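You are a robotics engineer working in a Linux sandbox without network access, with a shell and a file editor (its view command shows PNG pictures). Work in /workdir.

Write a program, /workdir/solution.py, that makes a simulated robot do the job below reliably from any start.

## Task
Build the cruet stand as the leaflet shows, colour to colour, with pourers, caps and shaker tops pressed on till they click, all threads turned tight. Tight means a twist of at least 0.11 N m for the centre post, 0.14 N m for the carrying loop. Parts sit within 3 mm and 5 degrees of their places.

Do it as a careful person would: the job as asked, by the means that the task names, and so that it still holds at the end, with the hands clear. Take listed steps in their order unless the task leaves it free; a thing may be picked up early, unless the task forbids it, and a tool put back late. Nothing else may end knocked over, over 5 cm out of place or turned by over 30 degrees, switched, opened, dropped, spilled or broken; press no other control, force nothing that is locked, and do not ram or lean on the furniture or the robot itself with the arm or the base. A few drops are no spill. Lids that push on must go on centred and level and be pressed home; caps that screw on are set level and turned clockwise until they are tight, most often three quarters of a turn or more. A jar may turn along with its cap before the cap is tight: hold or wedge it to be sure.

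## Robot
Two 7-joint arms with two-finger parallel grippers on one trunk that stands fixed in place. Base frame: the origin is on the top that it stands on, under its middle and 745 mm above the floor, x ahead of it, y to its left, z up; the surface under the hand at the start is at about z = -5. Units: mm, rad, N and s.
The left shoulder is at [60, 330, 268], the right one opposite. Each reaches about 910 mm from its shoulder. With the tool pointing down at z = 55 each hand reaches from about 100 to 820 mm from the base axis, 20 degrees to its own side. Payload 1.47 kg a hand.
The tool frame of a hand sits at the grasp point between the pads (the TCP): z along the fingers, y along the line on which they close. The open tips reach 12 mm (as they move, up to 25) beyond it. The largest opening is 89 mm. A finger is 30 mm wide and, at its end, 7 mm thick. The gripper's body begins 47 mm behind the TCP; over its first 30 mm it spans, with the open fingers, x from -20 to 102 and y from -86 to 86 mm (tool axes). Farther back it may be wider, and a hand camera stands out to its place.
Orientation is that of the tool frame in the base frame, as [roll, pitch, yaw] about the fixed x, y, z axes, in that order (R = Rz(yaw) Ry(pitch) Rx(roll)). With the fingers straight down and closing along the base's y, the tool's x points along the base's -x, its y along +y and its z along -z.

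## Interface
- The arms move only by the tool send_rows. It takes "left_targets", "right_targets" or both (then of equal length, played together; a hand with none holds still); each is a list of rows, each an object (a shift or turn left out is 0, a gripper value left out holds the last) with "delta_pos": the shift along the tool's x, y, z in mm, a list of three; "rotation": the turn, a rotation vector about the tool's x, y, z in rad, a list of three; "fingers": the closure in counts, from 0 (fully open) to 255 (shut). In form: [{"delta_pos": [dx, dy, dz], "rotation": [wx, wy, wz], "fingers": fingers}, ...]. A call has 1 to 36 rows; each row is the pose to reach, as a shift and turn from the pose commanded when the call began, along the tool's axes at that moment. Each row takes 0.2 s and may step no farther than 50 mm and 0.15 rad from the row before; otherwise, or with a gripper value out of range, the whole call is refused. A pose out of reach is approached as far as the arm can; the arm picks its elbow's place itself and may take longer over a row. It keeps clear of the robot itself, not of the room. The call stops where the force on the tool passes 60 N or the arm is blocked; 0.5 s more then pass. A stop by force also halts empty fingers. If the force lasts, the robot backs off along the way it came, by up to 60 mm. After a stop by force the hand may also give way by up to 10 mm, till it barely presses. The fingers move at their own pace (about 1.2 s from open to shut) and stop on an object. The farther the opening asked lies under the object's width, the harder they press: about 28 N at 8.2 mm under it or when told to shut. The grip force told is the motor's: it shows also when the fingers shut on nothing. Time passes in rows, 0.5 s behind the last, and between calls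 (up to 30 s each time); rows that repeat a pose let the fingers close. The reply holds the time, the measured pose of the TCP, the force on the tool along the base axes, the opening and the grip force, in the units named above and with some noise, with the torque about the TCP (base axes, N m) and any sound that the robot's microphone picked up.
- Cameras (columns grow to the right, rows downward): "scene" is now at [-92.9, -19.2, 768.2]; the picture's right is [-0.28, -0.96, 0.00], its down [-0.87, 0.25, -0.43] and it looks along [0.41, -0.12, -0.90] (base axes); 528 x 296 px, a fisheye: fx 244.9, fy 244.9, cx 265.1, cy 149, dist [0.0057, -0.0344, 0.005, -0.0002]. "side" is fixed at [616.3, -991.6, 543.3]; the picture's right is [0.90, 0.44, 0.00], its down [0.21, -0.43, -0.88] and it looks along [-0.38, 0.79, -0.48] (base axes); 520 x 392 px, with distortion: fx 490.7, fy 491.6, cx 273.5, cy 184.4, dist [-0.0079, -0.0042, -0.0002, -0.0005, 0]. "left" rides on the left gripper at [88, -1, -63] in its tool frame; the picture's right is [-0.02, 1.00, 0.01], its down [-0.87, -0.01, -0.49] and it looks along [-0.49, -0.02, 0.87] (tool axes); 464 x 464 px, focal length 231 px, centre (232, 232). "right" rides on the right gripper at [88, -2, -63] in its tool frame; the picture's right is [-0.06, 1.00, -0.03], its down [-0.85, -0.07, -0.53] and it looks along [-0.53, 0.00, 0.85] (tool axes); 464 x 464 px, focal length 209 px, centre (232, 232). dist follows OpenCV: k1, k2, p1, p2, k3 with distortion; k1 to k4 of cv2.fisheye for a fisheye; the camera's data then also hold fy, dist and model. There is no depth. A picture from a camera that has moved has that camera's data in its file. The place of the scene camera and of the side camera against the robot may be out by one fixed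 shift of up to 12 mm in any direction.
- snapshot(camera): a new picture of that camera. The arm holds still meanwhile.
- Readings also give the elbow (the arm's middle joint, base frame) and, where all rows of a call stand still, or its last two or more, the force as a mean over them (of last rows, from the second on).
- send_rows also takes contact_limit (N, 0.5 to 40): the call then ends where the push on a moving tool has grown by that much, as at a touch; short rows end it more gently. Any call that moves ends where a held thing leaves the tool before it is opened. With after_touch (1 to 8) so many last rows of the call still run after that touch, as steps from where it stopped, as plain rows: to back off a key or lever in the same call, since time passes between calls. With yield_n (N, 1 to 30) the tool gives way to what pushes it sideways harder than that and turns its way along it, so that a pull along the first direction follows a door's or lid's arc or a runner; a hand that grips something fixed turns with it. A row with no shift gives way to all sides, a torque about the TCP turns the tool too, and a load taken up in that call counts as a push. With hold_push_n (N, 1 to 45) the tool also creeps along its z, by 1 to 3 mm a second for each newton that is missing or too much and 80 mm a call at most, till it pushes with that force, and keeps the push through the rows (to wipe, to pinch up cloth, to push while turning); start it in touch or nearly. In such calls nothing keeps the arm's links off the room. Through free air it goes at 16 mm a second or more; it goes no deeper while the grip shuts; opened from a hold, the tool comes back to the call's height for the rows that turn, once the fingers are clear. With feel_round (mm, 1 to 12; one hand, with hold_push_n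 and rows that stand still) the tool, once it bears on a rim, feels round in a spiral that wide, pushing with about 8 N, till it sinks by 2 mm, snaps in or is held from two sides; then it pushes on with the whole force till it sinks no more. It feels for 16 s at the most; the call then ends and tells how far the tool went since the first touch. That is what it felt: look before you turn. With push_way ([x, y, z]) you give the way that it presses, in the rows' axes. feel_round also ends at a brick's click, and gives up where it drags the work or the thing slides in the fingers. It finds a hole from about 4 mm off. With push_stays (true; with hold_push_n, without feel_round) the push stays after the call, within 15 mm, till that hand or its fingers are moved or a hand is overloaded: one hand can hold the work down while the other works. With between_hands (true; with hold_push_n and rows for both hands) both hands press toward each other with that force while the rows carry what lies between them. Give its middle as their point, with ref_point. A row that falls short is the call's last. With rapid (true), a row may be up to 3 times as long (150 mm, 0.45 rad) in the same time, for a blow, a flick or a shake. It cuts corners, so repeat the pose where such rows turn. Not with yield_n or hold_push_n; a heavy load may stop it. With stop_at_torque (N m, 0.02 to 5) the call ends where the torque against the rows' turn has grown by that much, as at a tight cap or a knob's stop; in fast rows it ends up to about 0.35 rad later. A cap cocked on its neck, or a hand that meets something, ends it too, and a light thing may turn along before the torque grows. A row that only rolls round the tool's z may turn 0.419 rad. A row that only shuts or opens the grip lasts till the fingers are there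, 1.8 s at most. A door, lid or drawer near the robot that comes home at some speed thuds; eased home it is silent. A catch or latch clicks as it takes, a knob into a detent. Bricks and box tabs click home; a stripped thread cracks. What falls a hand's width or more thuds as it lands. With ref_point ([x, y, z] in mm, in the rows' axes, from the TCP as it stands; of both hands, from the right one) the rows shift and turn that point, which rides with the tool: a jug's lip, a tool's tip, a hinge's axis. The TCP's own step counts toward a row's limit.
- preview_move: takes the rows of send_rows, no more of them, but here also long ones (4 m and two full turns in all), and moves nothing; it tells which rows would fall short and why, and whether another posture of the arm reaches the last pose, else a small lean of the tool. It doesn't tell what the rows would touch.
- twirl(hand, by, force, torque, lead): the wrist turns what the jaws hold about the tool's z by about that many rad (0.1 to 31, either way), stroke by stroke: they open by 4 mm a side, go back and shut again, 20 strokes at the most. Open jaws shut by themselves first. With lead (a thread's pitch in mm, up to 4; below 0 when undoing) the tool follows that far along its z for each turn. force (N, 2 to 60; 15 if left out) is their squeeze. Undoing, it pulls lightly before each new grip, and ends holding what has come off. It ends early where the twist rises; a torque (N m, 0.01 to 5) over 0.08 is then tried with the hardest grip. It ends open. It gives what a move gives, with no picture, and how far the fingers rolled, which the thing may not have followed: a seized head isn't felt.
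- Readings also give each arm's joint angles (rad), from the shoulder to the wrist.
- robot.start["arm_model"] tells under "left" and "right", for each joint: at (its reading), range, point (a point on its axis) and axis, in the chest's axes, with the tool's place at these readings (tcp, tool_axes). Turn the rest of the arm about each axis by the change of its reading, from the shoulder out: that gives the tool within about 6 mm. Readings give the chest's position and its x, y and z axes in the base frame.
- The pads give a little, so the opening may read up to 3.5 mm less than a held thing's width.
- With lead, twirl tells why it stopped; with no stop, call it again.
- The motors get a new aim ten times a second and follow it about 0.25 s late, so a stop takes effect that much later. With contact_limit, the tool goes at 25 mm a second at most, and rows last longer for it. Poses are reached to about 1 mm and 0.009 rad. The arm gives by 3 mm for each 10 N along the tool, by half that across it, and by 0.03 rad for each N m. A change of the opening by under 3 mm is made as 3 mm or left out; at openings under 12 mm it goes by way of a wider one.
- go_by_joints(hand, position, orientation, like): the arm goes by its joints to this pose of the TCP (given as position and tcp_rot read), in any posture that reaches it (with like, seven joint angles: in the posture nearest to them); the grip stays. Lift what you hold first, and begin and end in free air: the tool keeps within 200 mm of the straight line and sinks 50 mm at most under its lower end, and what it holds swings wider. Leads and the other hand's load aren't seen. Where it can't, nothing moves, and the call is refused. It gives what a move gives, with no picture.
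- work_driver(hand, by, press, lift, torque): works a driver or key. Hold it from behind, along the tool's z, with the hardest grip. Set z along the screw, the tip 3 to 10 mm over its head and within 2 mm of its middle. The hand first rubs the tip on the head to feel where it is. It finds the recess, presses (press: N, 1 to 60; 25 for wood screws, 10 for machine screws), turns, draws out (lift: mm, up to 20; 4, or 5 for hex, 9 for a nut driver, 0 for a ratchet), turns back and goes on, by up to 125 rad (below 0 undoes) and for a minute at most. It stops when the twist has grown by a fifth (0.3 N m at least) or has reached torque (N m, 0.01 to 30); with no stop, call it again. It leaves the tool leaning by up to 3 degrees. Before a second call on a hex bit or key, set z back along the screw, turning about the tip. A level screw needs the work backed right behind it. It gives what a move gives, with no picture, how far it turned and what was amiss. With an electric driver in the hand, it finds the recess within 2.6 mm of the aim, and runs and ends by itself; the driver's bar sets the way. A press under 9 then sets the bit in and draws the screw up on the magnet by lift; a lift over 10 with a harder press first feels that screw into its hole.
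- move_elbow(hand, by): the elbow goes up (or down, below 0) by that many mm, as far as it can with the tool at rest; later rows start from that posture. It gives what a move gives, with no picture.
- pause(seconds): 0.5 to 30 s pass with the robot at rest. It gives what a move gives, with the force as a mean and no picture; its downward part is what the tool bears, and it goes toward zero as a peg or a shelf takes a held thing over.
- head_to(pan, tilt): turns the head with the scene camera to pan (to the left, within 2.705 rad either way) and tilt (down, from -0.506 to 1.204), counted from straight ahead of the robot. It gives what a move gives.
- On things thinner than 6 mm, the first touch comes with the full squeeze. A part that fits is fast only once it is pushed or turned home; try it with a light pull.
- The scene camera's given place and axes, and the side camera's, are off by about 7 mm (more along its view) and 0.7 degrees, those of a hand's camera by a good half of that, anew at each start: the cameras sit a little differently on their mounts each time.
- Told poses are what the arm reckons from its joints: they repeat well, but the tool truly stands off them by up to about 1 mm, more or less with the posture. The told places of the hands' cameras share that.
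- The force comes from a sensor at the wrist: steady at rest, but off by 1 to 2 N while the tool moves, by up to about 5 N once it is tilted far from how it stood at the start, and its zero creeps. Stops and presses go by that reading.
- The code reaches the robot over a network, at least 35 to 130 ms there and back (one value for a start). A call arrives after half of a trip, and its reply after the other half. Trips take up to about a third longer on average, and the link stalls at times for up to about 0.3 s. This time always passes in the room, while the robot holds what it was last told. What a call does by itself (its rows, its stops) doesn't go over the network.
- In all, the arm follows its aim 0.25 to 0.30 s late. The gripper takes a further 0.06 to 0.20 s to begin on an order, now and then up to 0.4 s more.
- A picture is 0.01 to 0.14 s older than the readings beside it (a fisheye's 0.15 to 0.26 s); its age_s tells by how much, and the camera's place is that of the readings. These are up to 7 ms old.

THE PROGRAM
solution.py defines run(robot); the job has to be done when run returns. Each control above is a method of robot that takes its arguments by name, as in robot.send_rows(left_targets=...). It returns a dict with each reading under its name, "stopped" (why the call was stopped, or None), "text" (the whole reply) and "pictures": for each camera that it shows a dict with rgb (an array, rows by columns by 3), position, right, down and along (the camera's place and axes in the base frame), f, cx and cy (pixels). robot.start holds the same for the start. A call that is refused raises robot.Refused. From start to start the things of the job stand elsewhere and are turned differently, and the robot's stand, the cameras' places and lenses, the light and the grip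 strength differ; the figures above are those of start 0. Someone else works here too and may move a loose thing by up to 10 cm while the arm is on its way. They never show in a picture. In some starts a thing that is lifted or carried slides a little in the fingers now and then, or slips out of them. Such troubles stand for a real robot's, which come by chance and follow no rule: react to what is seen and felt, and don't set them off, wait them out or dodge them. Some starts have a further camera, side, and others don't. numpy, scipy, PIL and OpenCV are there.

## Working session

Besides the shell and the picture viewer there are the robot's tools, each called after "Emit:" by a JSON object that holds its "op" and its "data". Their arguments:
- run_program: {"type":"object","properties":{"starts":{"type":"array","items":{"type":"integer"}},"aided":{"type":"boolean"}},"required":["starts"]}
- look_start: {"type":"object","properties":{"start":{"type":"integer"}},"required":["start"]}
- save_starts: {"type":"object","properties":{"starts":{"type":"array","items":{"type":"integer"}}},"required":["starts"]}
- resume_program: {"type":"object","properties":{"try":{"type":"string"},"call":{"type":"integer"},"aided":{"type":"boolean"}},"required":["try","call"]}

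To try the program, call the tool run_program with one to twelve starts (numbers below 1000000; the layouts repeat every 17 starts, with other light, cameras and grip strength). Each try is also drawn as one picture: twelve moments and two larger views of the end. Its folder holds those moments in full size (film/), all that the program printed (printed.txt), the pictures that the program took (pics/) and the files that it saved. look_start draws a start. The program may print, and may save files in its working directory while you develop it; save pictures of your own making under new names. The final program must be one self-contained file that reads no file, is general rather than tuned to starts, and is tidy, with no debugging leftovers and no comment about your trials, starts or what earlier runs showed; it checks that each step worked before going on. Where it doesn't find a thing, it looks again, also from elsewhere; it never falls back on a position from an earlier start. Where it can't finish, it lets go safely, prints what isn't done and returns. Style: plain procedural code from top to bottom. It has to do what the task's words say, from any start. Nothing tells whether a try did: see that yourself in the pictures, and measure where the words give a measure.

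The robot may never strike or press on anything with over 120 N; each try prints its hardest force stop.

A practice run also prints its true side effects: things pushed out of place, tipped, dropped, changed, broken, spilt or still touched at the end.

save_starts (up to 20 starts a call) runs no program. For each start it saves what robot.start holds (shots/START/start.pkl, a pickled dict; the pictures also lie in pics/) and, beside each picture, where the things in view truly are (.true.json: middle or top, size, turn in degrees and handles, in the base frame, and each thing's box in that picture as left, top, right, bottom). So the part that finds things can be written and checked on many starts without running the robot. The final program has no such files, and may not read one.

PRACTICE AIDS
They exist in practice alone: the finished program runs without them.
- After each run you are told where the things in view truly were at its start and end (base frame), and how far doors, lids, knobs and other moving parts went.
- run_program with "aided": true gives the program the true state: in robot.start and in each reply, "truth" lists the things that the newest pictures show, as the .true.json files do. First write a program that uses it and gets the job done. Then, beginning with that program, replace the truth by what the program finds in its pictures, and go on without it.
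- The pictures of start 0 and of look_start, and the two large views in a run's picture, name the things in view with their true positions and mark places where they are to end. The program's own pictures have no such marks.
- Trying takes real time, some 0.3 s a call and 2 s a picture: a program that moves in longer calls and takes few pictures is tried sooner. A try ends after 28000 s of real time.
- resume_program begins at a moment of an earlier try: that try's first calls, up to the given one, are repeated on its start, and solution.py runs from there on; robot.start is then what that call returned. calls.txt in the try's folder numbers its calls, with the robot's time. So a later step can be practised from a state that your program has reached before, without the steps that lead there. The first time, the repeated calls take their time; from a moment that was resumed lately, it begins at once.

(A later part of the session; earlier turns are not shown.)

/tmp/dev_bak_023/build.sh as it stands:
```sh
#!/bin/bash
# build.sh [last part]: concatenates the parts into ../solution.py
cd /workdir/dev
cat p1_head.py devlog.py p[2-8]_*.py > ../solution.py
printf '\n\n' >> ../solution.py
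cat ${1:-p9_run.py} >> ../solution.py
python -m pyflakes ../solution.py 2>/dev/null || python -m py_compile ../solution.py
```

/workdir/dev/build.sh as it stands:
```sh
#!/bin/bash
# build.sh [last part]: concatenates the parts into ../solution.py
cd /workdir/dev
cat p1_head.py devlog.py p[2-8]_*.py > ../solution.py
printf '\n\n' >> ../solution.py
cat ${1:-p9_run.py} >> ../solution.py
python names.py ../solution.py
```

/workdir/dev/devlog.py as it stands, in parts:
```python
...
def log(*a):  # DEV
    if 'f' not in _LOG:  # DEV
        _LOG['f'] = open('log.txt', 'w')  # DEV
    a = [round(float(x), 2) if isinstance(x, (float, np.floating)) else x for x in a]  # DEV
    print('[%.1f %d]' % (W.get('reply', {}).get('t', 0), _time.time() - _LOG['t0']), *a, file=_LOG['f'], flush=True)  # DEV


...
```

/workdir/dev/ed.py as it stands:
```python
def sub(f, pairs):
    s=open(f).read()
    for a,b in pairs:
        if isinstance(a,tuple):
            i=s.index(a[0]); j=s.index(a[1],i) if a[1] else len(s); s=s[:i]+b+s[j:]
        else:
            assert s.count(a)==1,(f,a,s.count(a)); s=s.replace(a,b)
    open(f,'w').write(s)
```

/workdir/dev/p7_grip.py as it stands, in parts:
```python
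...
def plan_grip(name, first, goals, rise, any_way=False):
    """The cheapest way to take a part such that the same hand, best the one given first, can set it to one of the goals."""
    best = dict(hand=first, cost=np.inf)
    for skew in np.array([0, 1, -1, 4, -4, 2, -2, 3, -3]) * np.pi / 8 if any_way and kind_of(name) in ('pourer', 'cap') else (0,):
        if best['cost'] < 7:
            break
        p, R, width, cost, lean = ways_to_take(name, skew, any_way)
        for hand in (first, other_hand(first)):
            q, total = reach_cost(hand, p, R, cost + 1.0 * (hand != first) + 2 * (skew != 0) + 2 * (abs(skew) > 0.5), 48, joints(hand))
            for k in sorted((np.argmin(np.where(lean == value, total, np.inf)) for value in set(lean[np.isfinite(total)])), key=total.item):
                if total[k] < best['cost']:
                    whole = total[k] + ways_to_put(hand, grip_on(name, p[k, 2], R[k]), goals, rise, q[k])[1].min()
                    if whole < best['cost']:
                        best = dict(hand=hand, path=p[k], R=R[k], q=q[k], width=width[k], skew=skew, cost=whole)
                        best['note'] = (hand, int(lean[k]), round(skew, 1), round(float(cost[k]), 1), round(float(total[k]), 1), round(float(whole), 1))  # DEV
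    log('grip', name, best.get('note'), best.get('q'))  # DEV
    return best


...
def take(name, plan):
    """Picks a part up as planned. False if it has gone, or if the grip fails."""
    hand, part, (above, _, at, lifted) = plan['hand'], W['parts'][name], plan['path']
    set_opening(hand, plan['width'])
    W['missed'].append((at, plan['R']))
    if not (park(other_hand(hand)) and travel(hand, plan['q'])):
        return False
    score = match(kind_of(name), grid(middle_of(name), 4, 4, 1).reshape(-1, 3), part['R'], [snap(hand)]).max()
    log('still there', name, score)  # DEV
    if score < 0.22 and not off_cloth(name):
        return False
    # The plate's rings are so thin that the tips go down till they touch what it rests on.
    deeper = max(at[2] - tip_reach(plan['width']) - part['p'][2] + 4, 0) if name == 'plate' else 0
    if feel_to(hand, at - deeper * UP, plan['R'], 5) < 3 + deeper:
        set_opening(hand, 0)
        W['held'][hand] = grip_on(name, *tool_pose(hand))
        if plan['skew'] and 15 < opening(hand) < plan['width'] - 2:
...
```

```bash
cd /workdir/dev; rm -rf /tmp/dev_bak_028; mkdir /tmp/dev_bak_028; cp p*.py /tmp/dev_bak_028; ./build.sh; df -h /workdir | tail -1
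```

```text
unused: ['_copy']
/dev/vda        252G  3.6G   78G   5% /
```

Emit:
{"op": "run_program", "data": {"starts": [48,49,50,51,54,62,64,52,53,55,56,61], "aided": true}}

```text
start 48: the program ran to its end; ended at 1386 s after 841 calls; force stops 0; side effects: none; picture: runs/028_start48/film.png
truly, at the start (base frame, mm): ring plate middle [431.0, 80.0, 17.0], turned 4.0 degrees; wooden sleeve middle [461.0, -351.0, 48.0], turned 165.0 degrees; soy cruet middle [336.0, -541.0, 54.0], turned 110.0 degrees; vinegar cruet middle [389.0, -386.0, 54.0], turned 17.0 degrees; chilli cruet middle [430.0, 250.0, 54.0], turned 95.0 degrees; sesame cruet middle [312.0, 271.0, 54.0], turned -76.0 degrees; pepper shaker middle [499.0, -507.0, 42.0], turned -88.0 degrees; spice shaker middle [318.0, -404.0, 42.0], turned -141.0 degrees; centre post middle [355.0, -4.0, 75.0], turned -121.0 degrees; carrying loop middle [470.0, -228.0, 12.0], turned -116.0 degrees; black pourer middle [183.0, -594.0, 16.0], turned -170.0 degrees; black spout cap middle [189.0, 254.0, 13.0], turned -65.0 degrees; blue pourer middle [144.0, -24.0, 6.0], turned 154.0 degrees; blue spout cap middle [196.0, 153.0, 13.0], turned -110.0 degrees; red pourer middle [204.0, -479.0, 16.0], turned -168.0 degrees; red spout cap middle [254.0, -319.0, 13.0], turned -77.0 degrees
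truly, at the end (base frame, mm): ring plate middle [301.0, -157.0, 55.0], turned -91.0 degrees; wooden sleeve middle [302.0, -158.0, 106.0], turned -135.0 degrees; soy cruet middle [302.0, -98.0, 66.0], turned -127.0 degrees; vinegar cruet middle [354.0, -128.0, 66.0], turned 61.0 degrees; chilli cruet middle [354.0, -189.0, 66.0], turned -26.0 degrees; sesame cruet middle [301.0, -218.0, 66.0], turned 106.0 degrees; pepper shaker middle [250.0, -187.0, 54.0], turned 30.0 degrees; spice shaker middle [249.0, -128.0, 54.0], turned -66.0 degrees; centre post middle [302.0, -158.0, 87.0], turned -136.0 degrees; carrying loop middle [302.0, -158.0, 179.0], turned -17.0 degrees; black pourer middle [302.0, -98.0, 126.0], turned -108.0 degrees; black spout cap middle [302.0, -98.0, 139.0], turned 32.0 degrees; blue pourer middle [354.0, -128.0, 126.0], turned -19.0 degrees; blue spout cap middle [354.0, -128.0, 139.0], turned 60.0 degrees; red pourer middle [354.0, -189.0, 126.0], turned -71.0 degrees; red spout cap middle [354.0, -189.0, 139.0], turned 31.0 degrees
The cruet stand is built.

start 49: the program ran to its end; ended at 1382 s after 822 calls; force stops 0; side effects: none; picture: runs/028_start49/film.png
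truly, at the start (base frame, mm): ring plate middle [538.0, 243.0, 18.0], turned 10.0 degrees; wooden sleeve middle [462.0, -256.0, 51.0], turned -86.0 degrees; soy cruet middle [451.0, -450.0, 58.0], turned 118.0 degrees; vinegar cruet middle [326.0, -244.0, 58.0], turned -50.0 degrees; chilli cruet middle [354.0, -392.0, 58.0], turned 122.0 degrees; sesame cruet middle [359.0, 342.0, 58.0], turned -18.0 degrees; pepper shaker middle [301.0, -454.0, 46.0], turned -4.0 degrees; spice shaker middle [389.0, 269.0, 46.0], turned 39.0 degrees; centre post middle [375.0, 40.0, 78.0], turned -92.0 degrees; carrying loop middle [503.0, -111.0, 16.0], turned 142.0 degrees; black pourer middle [226.0, -475.0, 19.0], turned 140.0 degrees; black spout cap middle [226.0, 224.0, 16.0], turned 111.0 degrees; blue pourer middle [139.0, -149.0, 11.0], turned 95.0 degrees; blue spout cap middle [165.0, -413.0, 16.0], turned -170.0 degrees; red pourer middle [118.0, -440.0, 11.0], turned 113.0 degrees; red spout cap middle [203.0, 316.0, 16.0], turned -158.0 degrees
truly, at the end (base frame, mm): ring plate middle [312.0, -79.0, 59.0], turned -93.0 degrees; wooden sleeve middle [312.0, -79.0, 109.0], turned -60.0 degrees; soy cruet middle [317.0, -18.0, 70.0], turned -112.0 degrees; vinegar cruet middle [366.0, -53.0, 70.0], turned -9.0 degrees; chilli cruet middle [363.0, -113.0, 70.0], turned 12.0 degrees; sesame cruet middle [308.0, -139.0, 70.0], turned 174.0 degrees; pepper shaker middle [259.0, -104.0, 58.0], turned 81.0 degrees; spice shaker middle [263.0, -45.0, 58.0], turned -115.0 degrees; centre post middle [312.0, -79.0, 90.0], turned -96.0 degrees; carrying loop middle [312.0, -79.0, 182.0], turned -175.0 degrees; black pourer middle [317.0, -18.0, 129.0], turned 112.0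 degrees; black spout cap middle [317.0, -18.0, 142.0], turned -5.0 degrees; blue pourer middle [366.0, -53.0, 129.0], turned 56.0 degrees; blue spout cap middle [366.0, -53.0, 142.0], turned 45.0 degrees; red pourer middle [363.0, -113.0, 129.0], turned 156.0 degrees; red spout cap middle [363.0, -113.0, 142.0], turned -107.0 degrees
The cruet stand is built.

start 50: the program ran to its end; ended at 1335 s after 819 calls; force stops 0; side effects: none; picture: runs/028_start50/film.png
truly, at the start (base frame, mm): ring plate middle [461.0, 69.0, 20.0], turned 46.0 degrees; wooden sleeve middle [311.0, -376.0, 51.0], turned 161.0 degrees; soy cruet middle [465.0, -487.0, 57.0], turned 105.0 degrees; vinegar cruet middle [315.0, -526.0, 57.0], turned -11.0 degrees; chilli cruet middle [354.0, 260.0, 57.0], turned 112.0 degrees; sesame cruet middle [317.0, 189.0, 57.0], turned 104.0 degrees; pepper shaker middle [440.0, -427.0, 45.0], turned -27.0 degrees; spice shaker middle [380.0, -485.0, 45.0], turned 44.0 degrees; centre post middle [344.0, -9.0, 78.0], turned 82.0 degrees; carrying loop middle [455.0, -220.0, 15.0], turned 63.0 degrees; black spout cap middle [166.0, 236.0, 8.0], turned 107.0 degrees; blue pourer middle [180.0, 51.0, 19.0], turned -96.0 degrees; blue spout cap middle [76.0, -555.0, 7.0], turned 82.0 degrees; red pourer middle [125.0, -522.0, 19.0], turned 140.0 degrees; red spout cap middle [246.0, -390.0, 16.0], turned -106.0 degrees; yellow pourer middle [121.0, 78.0, 11.0], turned 136.0 degrees
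truly, at the end (base frame, mm): ring plate middle [280.0, -172.0, 58.0], turned -35.0 degrees; wooden sleeve middle [280.0, -170.0, 109.0], turned -163.0 degrees; soy cruet middle [286.0, -112.0, 69.0], turned -55.0 degrees; vinegar cruet middle [335.0, -147.0, 69.0], turned 149.0 degrees; chilli cruet middle [329.0, -205.0, 69.0], turned -174.0 degrees; sesame cruet middle [275.0, -231.0, 69.0], turned 61.0 degrees; pepper shaker middle [226.0, -196.0, 57.0], turned 147.0 degrees; spice shaker middle [231.0, -135.0, 57.0], turned 126.0 degrees; centre post middle [280.0, -171.0, 90.0], turned 75.0 degrees; carrying loop middle [280.0, -171.0, 182.0], turned -7.0 degrees; black pourer middle [286.0, -112.0, 129.0], turned 144.0 degrees; black spout cap middle [286.0, -112.0, 142.0], turned 76.0 degrees; blue pourer middle [335.0, -147.0, 129.0], turned 41.0 degrees; blue spout cap middle [335.0, -147.0, 142.0], turned -133.0 degrees; red pourer middle [329.0, -205.0, 129.0], turned -41.0 degrees; red spout cap middle [329.0, -205.0, 142.0], turned -19.0 degrees
The cruet stand is built.

start 51: the program ran to its end; ended at 1325 s after 806 calls; force stops 0; side effects: none; picture: runs/028_start51/film.png
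truly, at the start (base frame, mm): ring plate middle [413.0, 128.0, 17.0], turned -36.0 degrees; wooden sleeve middle [365.0, -325.0, 48.0], turned 89.0 degrees; soy cruet middle [495.0, -334.0, 54.0], turned -63.0 degrees; vinegar cruet middle [370.0, -596.0, 54.0], turned -5.0 degrees; chilli cruet middle [286.0, 279.0, 54.0], turned -12.0 degrees; sesame cruet middle [419.0, -445.0, 54.0], turned -16.0 degrees; pepper shaker middle [294.0, 144.0, 42.0], turned 29.0 degrees; spice shaker middle [519.0, -486.0, 42.0], turned 120.0 degrees; centre post middle [318.0, -8.0, 75.0], turned -154.0 degrees; carrying loop middle [470.0, -197.0, 12.0], turned -103.0 degrees; black pourer middle [236.0, -595.0, 16.0], turned -126.0 degrees; black spout cap middle [101.0, 128.0, 5.0], turned -81.0 degrees; blue pourer middle [240.0, 105.0, 16.0], turned 178.0 degrees; blue spout cap middle [134.0, -602.0, 4.0], turned 138.0 degrees; red pourer middle [271.0, -379.0, 16.0], turned 70.0 degrees; red spout cap middle [147.0, 275.0, 13.0], turned 70.0 degrees
truly, at the end (base frame, mm): ring plate middle [289.0, -154.0, 55.0], turned -86.0 degrees; wooden sleeve middle [288.0, -153.0, 106.0], turned 107.0 degrees; soy cruet middle [285.0, -95.0, 66.0], turned 31.0 degrees; vinegar cruet middle [339.0, -122.0, 66.0], turned -2.0 degrees; chilli cruet middle [342.0, -182.0, 66.0], turned 6.0 degrees; sesame cruet middle [292.0, -214.0, 66.0], turned -28.0 degrees; pepper shaker middle [238.0, -187.0, 54.0], turned -147.0 degrees; spice shaker middle [235.0, -127.0, 54.0], turned -162.0 degrees; centre post middle [288.0, -154.0, 87.0], turned -151.0 degrees; carrying loop middle [288.0, -154.0, 179.0], turned -3.0 degrees; black pourer middle [285.0, -95.0, 126.0], turned 38.0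 degrees; black spout cap middle [285.0, -95.0, 139.0], turned 49.0 degrees; blue pourer middle [339.0, -122.0, 126.0], turned 90.0 degrees; blue spout cap middle [339.0, -122.0, 139.0], turned -146.0 degrees; red pourer middle [342.0, -182.0, 126.0], turned 29.0 degrees; red spout cap middle [342.0, -182.0, 139.0], turned -12.0 degrees
The cruet stand is built.

start 54: the program ran to its end; ended at 1542 s after 976 calls; force stops 0; side effects: none; picture: runs/028_start54/film.png
truly, at the start (base frame, mm): ring plate middle [474.0, 206.0, 13.0], turned 107.0 degrees; wooden sleeve middle [506.0, -308.0, 45.0], turned -116.0 degrees; soy cruet middle [474.0, -396.0, 52.0], turned 168.0 degrees; vinegar cruet middle [444.0, -317.0, 52.0], turned -55.0 degrees; chilli cruet middle [527.0, -450.0, 52.0], turned 155.0 degrees; sesame cruet middle [374.0, -480.0, 52.0], turned -166.0 degrees; pepper shaker middle [336.0, 268.0, 40.0], turned -106.0 degrees; spice shaker middle [332.0, 163.0, 40.0], turned 153.0 degrees; centre post middle [387.0, 6.0, 72.0], turned 39.0 degrees; carrying loop middle [530.0, -170.0, 10.0], turned -163.0 degrees; black pourer middle [176.0, -430.0, 5.0], turned -123.0 degrees; black spout cap middle [195.0, 214.0, 10.0], turned 27.0 degrees; blue pourer middle [155.0, 44.0, 5.0], turned 165.0 degrees; blue spout cap middle [82.0, -427.0, 2.0], turned 151.0 degrees; red pourer middle [263.0, -543.0, 13.0], turned 179.0 degrees; red spout cap middle [151.0, 295.0, 2.0], turned 175.0 degrees
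truly, at the end (base frame, mm): ring plate middle [333.0, -120.0, 53.0], turned 93.0 degrees; wooden sleeve middle [333.0, -120.0, 103.0], turned -51.0 degrees; soy cruet middle [331.0, -60.0, 64.0], turned -84.0 degrees; vinegar cruet middle [384.0, -88.0, 64.0], turned -157.0 degrees; chilli cruet middle [387.0, -147.0, 64.0], turned 69.0 degrees; sesame cruet middle [336.0, -180.0, 64.0], turned 147.0 degrees; pepper shaker middle [282.0, -152.0, 52.0], turned 93.0 degrees; spice shaker middle [278.0, -92.0, 52.0], turned -40.0 degrees; centre post middle [333.0, -120.0, 84.0], turned 12.0 degrees; carrying loop middle [333.0, -120.0, 176.0], turned -116.0 degrees; black pourer middle [331.0, -60.0, 123.0], turned -38.0 degrees; black spout cap middle [331.0, -60.0, 136.0], turned 90.0 degrees; blue pourer middle [384.0, -88.0, 123.0], turned 141.0 degrees; blue spout cap middle [384.0, -88.0, 136.0], turned 67.0 degrees; red pourer middle [387.0, -147.0, 123.0], turned -29.0 degrees; red spout cap middle [387.0, -147.0, 136.0], turned 127.0 degrees
The cruet stand is built.

start 62: the program ran to its end; ended at 1426 s after 856 calls; force stops 0; side effects: none; picture: runs/028_start62/film.png
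truly, at the start (base frame, mm): ring plate middle [494.0, 268.0, 16.0], turned 124.0 degrees; wooden sleeve middle [489.0, -122.0, 47.0], turned 66.0 degrees; soy cruet middle [492.0, -366.0, 53.0], turned -55.0 degrees; vinegar cruet middle [537.0, -285.0, 53.0], turned -60.0 degrees; chilli cruet middle [406.0, 473.0, 53.0], turned 114.0 degrees; sesame cruet middle [302.0, -161.0, 53.0], turned -19.0 degrees; pepper shaker middle [417.0, -308.0, 41.0], turned 140.0 degrees; spice shaker middle [464.0, 433.0, 41.0], turned 103.0 degrees; centre post middle [400.0, 181.0, 74.0], turned -122.0 degrees; carrying loop middle [444.0, -185.0, 11.0], turned -171.0 degrees; black pourer middle [219.0, -173.0, 15.0], turned -103.0 degrees; black spout cap middle [228.0, 454.0, 6.0], turned 169.0 degrees; blue pourer middle [189.0, 195.0, 7.0], turned -112.0 degrees; blue spout cap middle [184.0, -341.0, 12.0], turned 124.0 degrees; red pourer middle [369.0, 370.0, 15.0], turned -170.0 degrees; red spout cap middle [195.0, 353.0, 3.0], turned 64.0 degrees
truly, at the end (base frame, mm): ring plate middle [341.0, 35.0, 54.0], turned 83.0 degrees; wooden sleeve middle [342.0, 35.0, 105.0], turned 134.0 degrees; soy cruet middle [348.0, 95.0, 65.0], turned 12.0 degrees; vinegar cruet middle [398.0, 59.0, 65.0], turned -113.0 degrees; chilli cruet middle [390.0, 0.0, 65.0], turned 76.0 degrees; sesame cruet middle [334.0, -25.0, 65.0], turned 110.0 degrees; pepper shaker middle [287.0, 10.0, 53.0], turned -92.0 degrees; spice shaker middle [294.0, 71.0, 53.0], turned -113.0 degrees; centre post middle [342.0, 35.0, 86.0], turned -129.0 degrees; carrying loop middle [342.0, 35.0, 178.0], turned -145.0 degrees; black pourer middle [348.0, 95.0, 125.0], turned -17.0 degrees;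 black spout cap middle [348.0, 95.0, 138.0], turned -20.0 degrees; blue pourer middle [398.0, 59.0, 125.0], turned -72.0 degrees; blue spout cap middle [398.0, 59.0, 138.0], turned 23.0 degrees; red pourer middle [390.0, 0.0, 125.0], turned -123.0 degrees; red spout cap middle [390.0, 0.0, 138.0], turned -126.0 degrees
The cruet stand is built.

start 64: the program ran to its end; ended at 1512 s after 896 calls; force stops 0; side effects: none; picture: runs/028_start64/film.png
truly, at the start (base frame, mm): ring plate middle [442.0, 616.0, 12.0], turned -41.0 degrees; wooden sleeve middle [524.0, 105.0, 44.0], turned -11.0 degrees; soy cruet middle [304.0, 564.0, 50.0], turned -2.0 degrees; vinegar cruet middle [442.0, 101.0, 50.0], turned 89.0 degrees; chilli cruet middle [455.0, 43.0, 50.0], turned -142.0 degrees; sesame cruet middle [507.0, -149.0, 50.0], turned 136.0 degrees; pepper shaker middle [335.0, 44.0, 38.0], turned 61.0 degrees; spice shaker middle [281.0, 708.0, 38.0], turned -162.0 degrees; centre post middle [340.0, 449.0, 71.0], turned 104.0 degrees; carrying loop middle [498.0, 379.0, 8.0], turned 72.0 degrees; black pourer middle [256.0, -165.0, 12.0], turned -158.0 degrees; black spout cap middle [99.0, 565.0, 1.0], turned -172.0 degrees; blue pourer middle [173.0, 453.0, 12.0], turned 93.0 degrees; blue spout cap middle [176.0, -85.0, 1.0], turned -73.0 degrees; red pourer middle [230.0, 27.0, 12.0], turned 136.0 degrees; red spout cap middle [33.0, 567.0, 1.0], turned -86.0 degrees
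truly, at the end (base frame, mm): ring plate middle [313.0, 278.0, 51.0], turned 155.0 degrees; wooden sleeve middle [312.0, 277.0, 102.0], turned -46.0 degrees; soy cruet middle [307.0, 336.0, 62.0], turned 33.0 degrees; vinegar cruet middle [361.0, 311.0, 62.0], turned 53.0 degrees; chilli cruet middle [367.0, 252.0, 62.0], turned 162.0 degrees; sesame cruet middle [318.0, 218.0, 62.0], turned -8.0 degrees; pepper shaker middle [263.0, 243.0, 50.0], turned -39.0 degrees; spice shaker middle [329.0, 53.0, 38.0], turned -135.0 degrees; centre post middle [312.0, 277.0, 83.0], turned 19.0 degrees; carrying loop middle [312.0, 277.0, 175.0], turned -54.0 degrees; black pourer middle [307.0, 336.0, 122.0], turned 9.0 degrees; black spout cap middle [307.0, 336.0, 135.0], turned 33.0 degrees; blue pourer middle [361.0, 311.0, 122.0], turned -7.0 degrees; blue spout cap middle [361.0, 311.0, 135.0], turned 82.0 degrees; red pourer middle [367.0, 252.0, 122.0], turned -59.0 degrees; yellow pourer middle [318.0, 218.0, 122.0], turned -57.0 degrees
Not done: orange shaker, orange top

start 52: the program ran to its end; ended at 2376 s after 1464 calls; force stops 0; side effects: none; picture: runs/028_start52/film.png
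truly, at the start (base frame, mm): ring plate middle [411.0, 450.0, 22.0], turned 7.0 degrees; wooden sleeve middle [466.0, 231.0, 53.0], turned 23.0 degrees; soy cruet middle [453.0, 12.0, 59.0], turned -119.0 degrees; vinegar cruet middle [400.0, -219.0, 59.0], turned -67.0 degrees; chilli cruet middle [308.0, 580.0, 59.0], turned 102.0 degrees; sesame cruet middle [472.0, -102.0, 59.0], turned -170.0 degrees; pepper shaker middle [387.0, 589.0, 47.0], turned 92.0 degrees; spice shaker middle [549.0, -194.0, 47.0], turned -142.0 degrees; centre post middle [368.0, 298.0, 79.0], turned 37.0 degrees; carrying loop middle [457.0, 122.0, 17.0], turned -136.0 degrees; black pourer middle [235.0, -190.0, 20.0], turned -16.0 degrees; black spout cap middle [116.0, 550.0, 9.0], turned -159.0 degrees; blue pourer middle [140.0, 171.0, 12.0], turned -82.0 degrees; blue spout cap middle [222.0, -126.0, 17.0], turned -83.0 degrees; red pourer middle [97.0, -152.0, 12.0], turned 121.0 degrees; red spout cap middle [119.0, 480.0, 9.0], turned 155.0 degrees
truly, at the end (base frame, mm): ring plate middle [309.0, 171.0, 60.0], turned 34.0 degrees; wooden sleeve middle [310.0, 171.0, 111.0], turned -3.0 degrees; soy cruet middle [307.0, 230.0, 71.0], turned 48.0 degrees; vinegar cruet middle [359.0, 205.0, 71.0], turned -63.0 degrees; chilli cruet middle [365.0, 145.0, 71.0], turned -33.0 degrees; sesame cruet middle [313.0, 111.0, 71.0], turned 17.0 degrees; pepper shaker middle [261.0, 137.0, 59.0], turned -143.0 degrees; spice shaker middle [324.0, -55.0, 47.0], turned -61.0 degrees; centre post middle [310.0, 171.0, 91.0], turned -75.0 degrees; carrying loop middle [310.0, 171.0, 184.0], turned -120.0 degrees; black pourer middle [307.0, 230.0, 130.0], turned 39.0 degrees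; black spout cap middle [307.0, 230.0, 144.0], turned -15.0 degrees; blue pourer middle [359.0, 205.0, 130.0], turned 9.0 degrees; blue spout cap middle [359.0, 205.0, 144.0], turned 95.0 degrees; red pourer middle [365.0, 145.0, 130.0], turned -86.0 degrees; red spout cap middle [365.0, 145.0, 144.0], turned 169.0 degrees
Not done: orange shaker, yellow pourer, yellow cap, orange top

start 53: the program ran to its end; ended at 1323 s after 776 calls; force stops 0; side effects: none; picture: runs/028_start53/film.png
truly, at the start (base frame, mm): ring plate middle [539.0, 369.0, 18.0], turned -57.0 degrees; wooden sleeve middle [524.0, 188.0, 48.0], turned -24.0 degrees; soy cruet middle [477.0, -72.0, 55.0], turned -93.0 degrees; vinegar cruet middle [391.0, -158.0, 55.0], turned 145.0 degrees; chilli cruet middle [347.0, -254.0, 55.0], turned 11.0 degrees; sesame cruet middle [412.0, 512.0, 55.0], turned -6.0 degrees; pepper shaker middle [552.0, 497.0, 43.0], turned 133.0 degrees; spice shaker middle [508.0, -267.0, 43.0], turned -30.0 degrees; centre post middle [440.0, 283.0, 75.0], turned -24.0 degrees; carrying loop middle [518.0, 102.0, 13.0], turned -20.0 degrees; black pourer middle [198.0, -150.0, 16.0], turned -8.0 degrees; black spout cap middle [239.0, -14.0, 13.0], turned 30.0 degrees; blue pourer middle [200.0, 372.0, 8.0], turned 134.0 degrees; blue spout cap middle [127.0, -99.0, 5.0], turned 162.0 degrees; red pourer middle [259.0, -197.0, 17.0], turned -22.0 degrees; red spout cap middle [155.0, 450.0, 5.0], turned 163.0 degrees
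truly, at the end (base frame, mm): ring plate middle [358.0, 140.0, 56.0], turned -96.0 degrees; wooden sleeve middle [357.0, 140.0, 106.0], turned -74.0 degrees; soy cruet middle [366.0, 199.0, 67.0], turned -22.0 degrees; vinegar cruet middle [415.0, 171.0, 70.0], turned 129.0 degrees; chilli cruet middle [406.0, 105.0, 67.0], turned -101.0 degrees; sesame cruet middle [351.0, 81.0, 67.0], turned -133.0 degrees; pepper shaker middle [303.0, 116.0, 55.0], turned -58.0 degrees; spice shaker middle [310.0, 175.0, 55.0], turned 67.0 degrees; centre post middle [358.0, 140.0, 87.0], turned -27.0 degrees; carrying loop middle [358.0, 140.0, 179.0], turned -69.0 degrees; black pourer middle [366.0, 199.0, 126.0], turned 50.0 degrees; black spout cap middle [366.0, 199.0, 139.0], turned 38.0 degrees; blue pourer middle [423.0, 189.0, 126.0], turned 58.0 degrees; blue spout cap middle [425.0, 193.0, 138.0], turned 57.0 degrees; red pourer middle [406.0, 105.0, 126.0], turned -89.0 degrees; red spout cap middle [406.0, 105.0, 139.0], turned -96.0 degrees
The cruet stand is built.

start 55: the program ran to its end; ended at 1519 s after 924 calls; force stops 0; side effects: none; picture: runs/028_start55/film.png
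truly, at the start (base frame, mm): ring plate middle [505.0, 198.0, 13.0], turned -100.0 degrees; wooden sleeve middle [512.0, -247.0, 47.0], turned 76.0 degrees; soy cruet middle [519.0, -426.0, 54.0], turned 120.0 degrees; vinegar cruet middle [370.0, 258.0, 54.0], turned -82.0 degrees; chilli cruet middle [319.0, 117.0, 54.0], turned 40.0 degrees; sesame cruet middle [521.0, -606.0, 54.0], turned -12.0 degrees; pepper shaker middle [520.0, -324.0, 42.0], turned 175.0 degrees; spice shaker middle [445.0, -602.0, 42.0], turned -179.0 degrees; centre post middle [379.0, -24.0, 74.0], turned -117.0 degrees; carrying loop middle [493.0, -126.0, 12.0], turned 34.0 degrees; black pourer middle [133.0, -470.0, 7.0], turned 131.0 degrees; black spout cap middle [95.0, 111.0, 4.0], turned -32.0 degrees; blue pourer middle [146.0, -46.0, 7.0], turned 101.0 degrees; blue spout cap middle [195.0, -578.0, 12.0], turned 101.0 degrees; red pourer middle [205.0, -526.0, 15.0], turned 61.0 degrees; red spout cap middle [88.0, 225.0, 4.0], turned -96.0 degrees
truly, at the end (base frame, mm): ring plate middle [320.0, -156.0, 55.0], turned -151.0 degrees; wooden sleeve middle [321.0, -155.0, 105.0], turned 62.0 degrees; soy cruet middle [320.0, -97.0, 66.0], turned -137.0 degrees; vinegar cruet middle [372.0, -126.0, 66.0], turned 9.0 degrees; chilli cruet middle [372.0, -186.0, 66.0], turned 58.0 degrees; sesame cruet middle [320.0, -216.0, 66.0], turned -11.0 degrees; pepper shaker middle [266.0, -185.0, 54.0], turned -167.0 degrees; spice shaker middle [269.0, -124.0, 54.0], turned -114.0 degrees; centre post middle [320.0, -156.0, 86.0], turned -101.0 degrees; carrying loop middle [320.0, -156.0, 178.0], turned -15.0 degrees; black pourer middle [320.0, -97.0, 125.0], turned 138.0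 degrees; black spout cap middle [320.0, -97.0, 138.0], turned 166.0 degrees; blue pourer middle [372.0, -126.0, 125.0], turned 21.0 degrees; blue spout cap middle [372.0, -126.0, 138.0], turned 26.0 degrees; red pourer middle [372.0, -186.0, 125.0], turned 28.0 degrees; red spout cap middle [372.0, -186.0, 138.0], turned -4.0 degrees
The cruet stand is built.

start 56: the program ran to its end; ended at 1343 s after 822 calls; force stops 0; side effects: none; picture: runs/028_start56/film.png
truly, at the start (base frame, mm): ring plate middle [521.0, 523.0, 8.0], turned 145.0 degrees; wooden sleeve middle [524.0, 183.0, 43.0], turned -19.0 degrees; soy cruet middle [463.0, -35.0, 49.0], turned -61.0 degrees; vinegar cruet middle [397.0, 595.0, 49.0], turned -64.0 degrees; chilli cruet middle [356.0, -241.0, 49.0], turned -68.0 degrees; sesame cruet middle [457.0, -287.0, 49.0], turned 74.0 degrees; pepper shaker middle [354.0, 541.0, 37.0], turned -158.0 degrees; spice shaker middle [540.0, -237.0, 37.0], turned -15.0 degrees; centre post middle [397.0, 324.0, 70.0], turned -78.0 degrees; carrying loop middle [504.0, 235.0, 7.0], turned -106.0 degrees; black pourer middle [313.0, 334.0, 11.0], turned 64.0 degrees; black spout cap middle [202.0, -172.0, 8.0], turned -144.0 degrees; blue pourer middle [203.0, -231.0, 11.0], turned 162.0 degrees; blue spout cap middle [284.0, 495.0, 8.0], turned -144.0 degrees; red pourer middle [57.0, -109.0, 3.0], turned -145.0 degrees; red spout cap middle [135.0, 468.0, 0.0], turned 77.0 degrees
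truly, at the end (base frame, mm): ring plate middle [351.0, 161.0, 50.0], turned 87.0 degrees; wooden sleeve middle [351.0, 161.0, 101.0], turned -66.0 degrees; soy cruet middle [355.0, 219.0, 61.0], turned 86.0 degrees; vinegar cruet middle [404.0, 186.0, 61.0], turned -167.0 degrees; chilli cruet middle [401.0, 126.0, 61.0], turned -163.0 degrees; sesame cruet middle [346.0, 102.0, 61.0], turned 70.0 degrees; pepper shaker middle [297.0, 134.0, 49.0], turned 19.0 degrees; spice shaker middle [300.0, 194.0, 49.0], turned 71.0 degrees; centre post middle [351.0, 161.0, 82.0], turned -112.0 degrees; carrying loop middle [351.0, 161.0, 174.0], turned -147.0 degrees; black pourer middle [355.0, 219.0, 121.0], turned 45.0 degrees; black spout cap middle [355.0, 219.0, 134.0], turned 72.0 degrees; blue pourer middle [404.0, 186.0, 121.0], turned -60.0 degrees; blue spout cap middle [404.0, 186.0, 134.0], turned 86.0 degrees; red pourer middle [401.0, 126.0, 121.0], turned -11.0 degrees; red spout cap middle [401.0, 126.0, 134.0], turned -32.0 degrees
The cruet stand is built.

start 61: the program ran to its end; ended at 1448 s after 814 calls; force stops 0; side effects: none; picture: runs/028_start61/film.png
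truly, at the start (base frame, mm): ring plate middle [449.0, 75.0, 17.0], turned 111.0 degrees; wooden sleeve middle [508.0, -188.0, 48.0], turned -56.0 degrees; soy cruet middle [380.0, -565.0, 54.0], turned -11.0 degrees; vinegar cruet middle [564.0, -589.0, 54.0], turned 141.0 degrees; chilli cruet middle [321.0, 174.0, 54.0], turned -93.0 degrees; sesame cruet middle [670.0, -442.0, 15.0], turned -85.0 degrees; pepper shaker middle [461.0, -378.0, 42.0], turned 100.0 degrees; spice shaker middle [439.0, 239.0, 42.0], turned 138.0 degrees; centre post middle [384.0, -31.0, 74.0], turned 97.0 degrees; carrying loop middle [348.0, -375.0, 12.0], turned 39.0 degrees; black pourer middle [216.0, 5.0, 15.0], turned 156.0 degrees; black spout cap middle [208.0, 124.0, 12.0], turned -179.0 degrees; blue pourer middle [241.0, -453.0, 15.0], turned 81.0 degrees; blue spout cap middle [260.0, 93.0, 12.0], turned 129.0 degrees; red pourer middle [242.0, -605.0, 15.0], turned -35.0 degrees; red spout cap middle [312.0, -561.0, 12.0], turned 162.0 degrees
truly, at the end (base frame, mm): ring plate middle [343.0, -194.0, 55.0], turned 34.0 degrees; wooden sleeve middle [343.0, -195.0, 106.0], turned -6.0 degrees; soy cruet middle [339.0, -135.0, 66.0], turned 158.0 degrees; vinegar cruet middle [392.0, -161.0, 66.0], turned 130.0 degrees; chilli cruet middle [397.0, -220.0, 66.0], turned -119.0 degrees; sesame cruet middle [667.0, -421.0, 15.0], turned -74.0 degrees; pepper shaker middle [293.0, -227.0, 54.0], turned 88.0 degrees; spice shaker middle [287.0, -168.0, 54.0], turned 8.0 degrees; centre post middle [342.0, -194.0, 87.0], turned 58.0 degrees; carrying loop middle [342.0, -194.0, 179.0], turned -1.0 degrees; black pourer middle [339.0, -135.0, 126.0], turned 46.0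 degrees; black spout cap middle [339.0, -135.0, 139.0], turned 94.0 degrees; blue pourer middle [392.0, -161.0, 126.0], turned 69.0 degrees; blue spout cap middle [392.0, -161.0, 139.0], turned 5.0 degrees; red pourer middle [397.0, -220.0, 126.0], turned -81.0 degrees; red spout cap middle [397.0, -220.0, 139.0], turned -3.0 degrees
Not done: yellow cruet, yellow pourer, yellow cap
```

```bash
cd /workdir/dev; ./ls2 028_start64 028_start52 028_start53 028_start61
```

```text
# 028_start64
656 yellow cruet 0: M0.06 A M0.58 <R,-20,0,0.0,0.3,1.6> S0.51 H0.5/0.45 p-2 I0.56 [-0.21 1.92 0.78]
751 orange shaker 0: M0.58 <L,-20,0,0.0,0.3,0.8> S0.46
785 orange shaker 1: M0.55 <L,-20,0,0.0,0.3,0.4> S0.5
814 orange shaker 2: M0.58 <L,-20,0,0.0,0.2,0.3> S0.48
842 orange shaker 3: M0.55 <L,-20,0,0.0,0.2,0.4> S0.46
869 orange shaker 4: M0.54 <L,-20,0,0.0,0.2,0.4> S0.46
898 orange shaker 5: M0.55 <L,-20,0,0.0,0.2,0.4> S0.46
928 orange shaker 6: M0.51 <L,-20,0,0.0,0.2,0.4> S0.46
956 orange shaker 7: M0.55 <L,-20,0,0.0,0.2,0.4> S0.48
985 black pourer 0: M0.57 <L,-45,0,0.0,1.9,2.7> S0.52 H-0.5/0.48 *snap p-1 I0.52 [-0.88 -0.58 -0.95]
1027 blue pourer 0: M0.53 <R,-45,np.float64(0.0> S0.59 REFUSED H-1.0/0.48 p0 *snap I0.68 [0.17 -0.08 -1.25]
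1086 red pourer 0: M0.57 <L,75,0,2.6,3.0,5.2> S0.61 H1.5/0.47 *snap p-2 I0.63 [0.43 -0.06 -1.47]
1125 yellow pourer 0: M0.57 <L,-45,0,0.0,1.9,2.9> S0.51 H-0.5/0.5 *snap p-1 I0.56 [-0.66 -1.12 -1.27]
1276 red cap 0: M0.75 <L,-113,np.float64(0.0> S0.76 STOP(the held thing left the tool)
1299 red cap 1: A M0.63 <L,90,0,4.1,5.1,7.9> S0.64 H0.5/0.55 p0 *snap I0.64 [0.14 -0.13 -0.93]
1404 green top 0: M0.74 <L,-15,0,1.4,1.6,3.4> S0.69
1440 green top 1: M0.68 <R,-20,0,1.8,2.0,4.2> S0.65 H-1.0/0.62 p1 PRESS *snap I0.63 [0.8 1.26 0.29]
# 028_start52
107 post 0: M0.5 <L,0,0,0.0,0.5,0.8> S0.57 H2.0/-0.01 p34 STOP(the held thing left the tool)
144 post 1: A M0.4 <L,100,0,5.5,6.3,9.1> S0.42 H2.0/0.39 p9 p9 p9 p9 p9 p9 p3 TQ t.13 t.12 t.12 t.17 t.14 t.2 t.25 I0.52 [0.04 0.01 -0.03]
342 plate 0: M0.69 <L,0,0,0.0,0.6,3.3> S0.67 H1.5/0.41 p96 p98 p97 p100 p-0 I0.57 [-0.61 0.33 -1.02]
804 yellow cruet 0: M0.48 <R,-20,0,0.0,0.3,1.3> S0.46 STOP(the held thing left the tool) {grip failed 27.7}
824 yellow cruet 1: M0.55 <R,-20,0,0.0,0.3,1.5> S0.58 H4.0/0.47 p-0 I0.58 [-0.03 0.59 0.35]
864 green shaker 0: M0.57 <L,-20,0,0.0,0.2,3.2> S0.5 STOP(the held thing left the tool) {grip failed 0.0}
883 green shaker 1: M0.54 <L,-20,0,0.0,0.2,3.5> S0.64 H-2.0/0.6 p-2 I0.5 [0.23 0.59 -1.22]
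922 orange shaker 0: M0.53 <R,-20,0,0.0,0.3,6.2> S0.53 REFUSED
962 orange shaker 1: M0.53 <R,-20,0,0.0,0.2,0.3> S0.47
993 orange shaker 2: M0.54 <R,-20,0,0.0,0.2,0.4> S0.49
1025 orange shaker 3: M0.53 <L,-20,0,0.0,0.3,0.9> S0.48
1062 orange shaker 4: M0.52 <R,-20,0,0.0,0.3,7.0> S0.51 NOROUTE
1101 orange shaker 5: M0.49 <R,-20,0,0.0,0.2,6.6> S0.48 REFUSED
1139 orange shaker 6: M0.53 <R,-20,0,0.0,1.5,8.0> S0.49 NOROUTE
1179 orange shaker 7: M0.54 <R,-20,0,0.0,0.3,6.1> S0.46 REFUSED
1214 black pourer 0: M0.49 <L,60,0,2.3,5.7,7.8> S0.7 H0.0/0.61 p14 p5 *snap I0.52 [1.04 0.43 1.02]
1265 blue pourer 0: M0.52 <R,-75,np.float64(-1.6> S0.54
1305 blue pourer 1: M0.58 <L,-60,0,0.8,2.4,4.7> S0.49 H0.0/0.45 p1 *snap I0.5 [0.83 -1. -0.95]
1388 yellow pourer 0: M0.49 <L,-45,0,0.0,1.9,3.0> S0.55 STOP(the held thing left the tool)
1411 yellow pourer 1: A M0.34 <L,-20,0,0.4,0.6,1.0> S0.25 H3.5/0.17 p4 PRESS I0.28 [-1.59 -3.51 4.61] I0.2 [-2.38 -0.45 1.7 ]
1504 yellow pourer 2: M0.17 A A A A A A A M0.25 A A A A M0.14 A A A A M0.18
1626 yellow pourer 3: A A A A A A A M0.24 A A A A M0.05 A A A A M0.1
1747 yellow pourer 4: A A A A A A A M0.28 A A A A A M0.08 A A A
1859 yellow pourer 5: A A A A A A A M0.27 A A A A A A A A M0.14
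1973 yellow pourer 6: A A A A A A A M0.27 A A A A A A A A M0.14
2087 yellow pourer 7: A A A A A A A M0.26 A A A A A A A A
2190 black cap 0: M0.67 <L,-35,0,4.5,8.5,9.4> S0.81 H3.5/0.45 *snap p-2 I0.6 [0.47 -0.57 -0.76]
2235 blue cap 0: M0.74 <L,60,0,2.8,4.8,6.2> S0.78 H-0.5/0.67 *snap p1 I0.63 [-0.75 0.57 -0.08]
2282 red cap 0: M0.73 <L,-45,0,0.6,3.4,4.4> S0.71 H0.0/0.79 *snap p0 I0.64 [0.17 -0.74 -0.54]
# 028_start53
797 black pourer 0: M0.59 <L,75,0,2.5,4.2,6.1> S0.59 H-1.5/0.53 *snap p-1 I0.5 [0.66 0.82 -0.24]
840 blue pourer 0: M0.48 <L,-45,0,0.0,3.7,4.4> S0.48 H-0.5/0.57 *snap p-1 I0.61 [-1.06 0.28 -0.57]
879 red pourer 0: M0.54 <L,-60,0,0.7,3.2,5.7> S0.5 H-0.5/0.53 *snap p-0 I0.61 [0.58 1.49 -0.52]
920 yellow pourer 0: M0.56 <L,-45,0,0.0,3.3,4.1> S0.48 H2.0/0.49 *snap p1 I0.53 [1.57 2.37 -0.26]
1010 blue cap 0: M0.65 <R,60,np.float64(0.8> S0.52 H0.0/0.67 p1 *snap I0.27 [-0.29 3.74 -1.57]
1067 red cap 0: M0.7 <L,-45,np.float64(-1.2> S0.77
1105 red cap 1: M0.58 <R,-45,0,0.2,2.1,4.1> S0.7 H0.0/0.7 p2 *snap I0.63 [-0.39 0.53 -1.11]
1213 green top 0: M0.73 <R,-20,0,1.8,2.1,3.4> S0.68 H-0.5/0.49 p6 p1 *snap I0.68 [-1.31 1.44 0.09]
1265 orange top 0: M0.75 <L,-15,0,0.6,0.8,6.1> S0.6 H0.0/0.7 p7 p7 p2 *snap I0.73 [2.57 1.04 0.53]
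# 028_start61
319 loop 0: M0.56 <R,-60,0,0.3,3.0,3.9> S0.52 H0.0/0.56 {stud 7.0} p5 TQ t.12 t.19 t.22 t.27 I0.39 [-0.7 1.2 -0.29]
666 yellow cruet 0: M0.61 <R,-100,0,8.3,9.3,9.9> S0.59 NOROUTE NOROUTE NOROUTE
698 yellow cruet 1: M0.64 <R,100,0,8.7,9.6,10.3> S0.57 NOROUTE NOROUTE NOROUTE
726 yellow cruet 2: M0.67
733 yellow cruet 3: M0.65 <R,100,0,8.5,9.5,10.1> S0.54 NOROUTE NOROUTE NOROUTE
781 yellow cruet 4: M0.66 <R,100,0,8.3,9.3,9.9> S0.56 NOROUTE NOROUTE NOROUTE
812 yellow cruet 5: M0.67 <R,100,0,9.7,10.7,11.3> S0.57 NOROUTE NOROUTE NOROUTE
843 yellow cruet 6: M0.67 <R,100,0,10.9,11.9,12.5> S0.57 NOROUTE NOROUTE NOROUTE
875 yellow cruet 7: M0.66
1028 blue pourer 0: M0.47 <R,-45,0,0.0,2.9,3.7> S0.48 H-1.0/0.43 *snap p-1 I0.61 [-1.63 -1.72 -1.09]
1071 red pourer 0: M0.58 <R,90,0,4.0,5.2,6.6> S0.49 H-0.5/0.48 p8 PRESS *snap I0.54 [-0.19 -1.32 -0.33]
1237 red cap 0: M0.64 <R,-35,np.float64(0.4> S0.7 REFUSED REFUSED REFUSED REFUSED
1292 red cap 1: M0.57 <R,-35,0,0.9,3.0,4.2> S0.72 H-0.5/0.76 p1 *snap I0.55 [-0.22 -1.29 -0.12]
1345 green top 0: M0.76 <L,-20,0,1.8,2.3,4.5> S0.64 NOROUTE NOROUTE NOROUTE H-1.0/0.7 p1 *snap I0.7 [-0.43 2.15 -0.25]
```

```bash
cd /workdir/dev; sed -i "s/round(skew, 1)/round(float(skew), 1)/" p7_grip.py; python - <<'E'
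import sys; sys.path.insert(0,'/workdir/dev')
from ed import sub
sub('p7_grip.py',[("    log('still there'","    log('grip', name, plan['note'])  # DEV\n    log('still there'")])
sub('ls2',[("?p-?[0-5]","?(\\*snap )?p-?[0-5]")])
E
awk '/== blue cap 0/,/== red cap 0/' ../runs/028_start53/log.txt | cut -c1-210 | sed 's/  */ /g' | grep -v "end " | awk 'NR<=2 || /measured/ {print; next} /still/ {f=1} f'
```

```text
[1010.7 1337] == blue cap 0
[1010.7 1337] grip blue cap ('left', 90, 0, 5.2, 8.7, 11.5) [ 0.91 0.2 0.51 2.38 -0.17 0.59 -1.87]
[1019.6 1344] measured blue cap 0.0 0.65 0.0 [ 138.74 -102.72 5.71] [-0.95 0.3 -0. ] [ 0.94 -0.47 0.41] [118, 119, 120]
[1039.5 1374] still there blue cap 0.52
[1041.9 1375] . left [123.9 -98.2 23.4] e [ 0.42 -0.29 -0.3 ] F [-0.4 0.7 -0.1] T [-0.09 -0.06 0.01] w 31.4 0.1
[1043.3 1376] . left [123.9 -98.1 23.5] e [ 0.42 -0.19 -0.2 ] F [-0.5 0.7 0.2] T [-0.09 -0.07 0. ] w 18.9 27.7
[1044.3 1377] . left [123.5 -97.6 64.2] e [0.02 0.31 0.5 ] F [-0.2 0.9 0. ] T [-0.14 -0.02 0.01] w 18.9 27.9
[1046.3 1380] . left [280.8 -29.4 169.9] e [ 0.55 -0.61 -0.38] F [-0.4 0.6 0.1] T [-0.07 -0.05 0.03] w 18.9 28.0
[1048.0 1381] . left [368.2 67.6 379.8] e [ 0.18 -0.7 -0.2 ] F [0. 1.1 0.1] T [-0.06 0.01 0.12] w 18.9 28.5
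[1049.6 1383] . left [422.1 178.9 177.6] e [0.16 0.07 0.09] F [-0.1 0.8 -0.2] T [-0.01 0.02 0.06] w 18.9 28.1
[1049.6 1384] snap 122 left
[1049.6 1384] in hand blue cap 0.0 0.67
[1050.6 1384] . left [422. 178.5 177.8] e [ 0.06 -0.33 0.29] F [-0.1 0.8 0. ] T [0.01 0.02 0.06] w 18.9 27.6
[1054.0 1389] . left [421.7 178.3 144.3] e [-0.24 -0.53 6.79] F [-0.2 1. 1.4] T [-0.01 0.04 0.05] w 18.9 27.7 stopped in row 14 (left hand): the force on the tool changed by as much as was asked; the c
[1055.1 1392] . left [421.7 178.3 144.3] e [-0.24 -0.53 6.79] F [-0.3 1.1 1.3] T [-0.03 0.04 0.07] w 18.9 27.6 stopped in row 3 (left hand): the force on the tool changed by as much as was asked; the co
[1055.1 1392] poke 0 0 0.79 [0. 0. 0.]
[1055.9 1393] . left [421.7 178.3 144.1] e [0. 0. 1.8] F [-0.7 1.8 5.9] T [-0.07 0.08 0.05] w 18.9 27.8
[1056.7 1395] . left [422. 178. 143.9] e [ 0.4 -0.48 3.6 ] F [-1.4 2.3 11.6] T [-0.15 0.14 0.06] w 18.9 28.5
[1057.6 1397] . left [422.2 178. 143.7] e [ 0.88 -0.78 5.4 ] F [-1.8 2.5 16.5] T [-0.26 0.17 0.08] w 18.9 27.8
[1058.4 1398] . left [421.2 178.2 142.5] e [ 0.25 -0.93 6.2 ] F [-2.6 2.9 20.6] T [-0.12 0.21 0.01] w 18.9 27.8 heard: snap
[1059.5 1401] . left [421.2 178.4 142.9] e [0. 0.2 0.4] F [-0.8 1.4 4. ] T [-0.04 0.09 0.06] w 18.9 27.7
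[1060.7 1403] . left [421.6 178.3 142.6] e [0.4 0.1 0.1] F [0.2 0.6 2.8] T [-0.05 0.06 0.08] w 26.9 0.0
[1061.7 1406] . left [434.8 210.8 142.3] e [ 0.33 0.21 -0.18] F [-0.6 0.7 0.8] T [0.01 0.02 0.11] w 26.9 0.0
[1063.0 1408] . left [462.9 244.7 142.3] e [-0.27 -0.74 -0.35] F [-0.2 1. 0.3] T [-0.08 -0.03 0.09] w 26.9 0.0
[1064.8 1409] . left [462.9 244.6 142.5] e [-0.27 -0.84 -0.15] F [-0.4 0.5 0.1] T [-0.06 -0.02 0.08] w 89.0 0.1
[1064.8 1410] snap 123 left
[1067.1 1411] . left [412.9 157.4 247.7] e [ 0.42 -0.24 -0.22] F [-0.3 1. 0. ] T [-0.15 -0.04 0. ] w 89.0 0.1
[1067.1 1412] snap 124 left
[1067.1 1412] plate 0.53 [-0.2 0.57 30.45] -5.39
[1067.1 1413] INSPECT blue cap 0.27 [-0.29 3.74 -1.57] 0.06 [123, 124]
[1067.1 1413] == red cap 0
```

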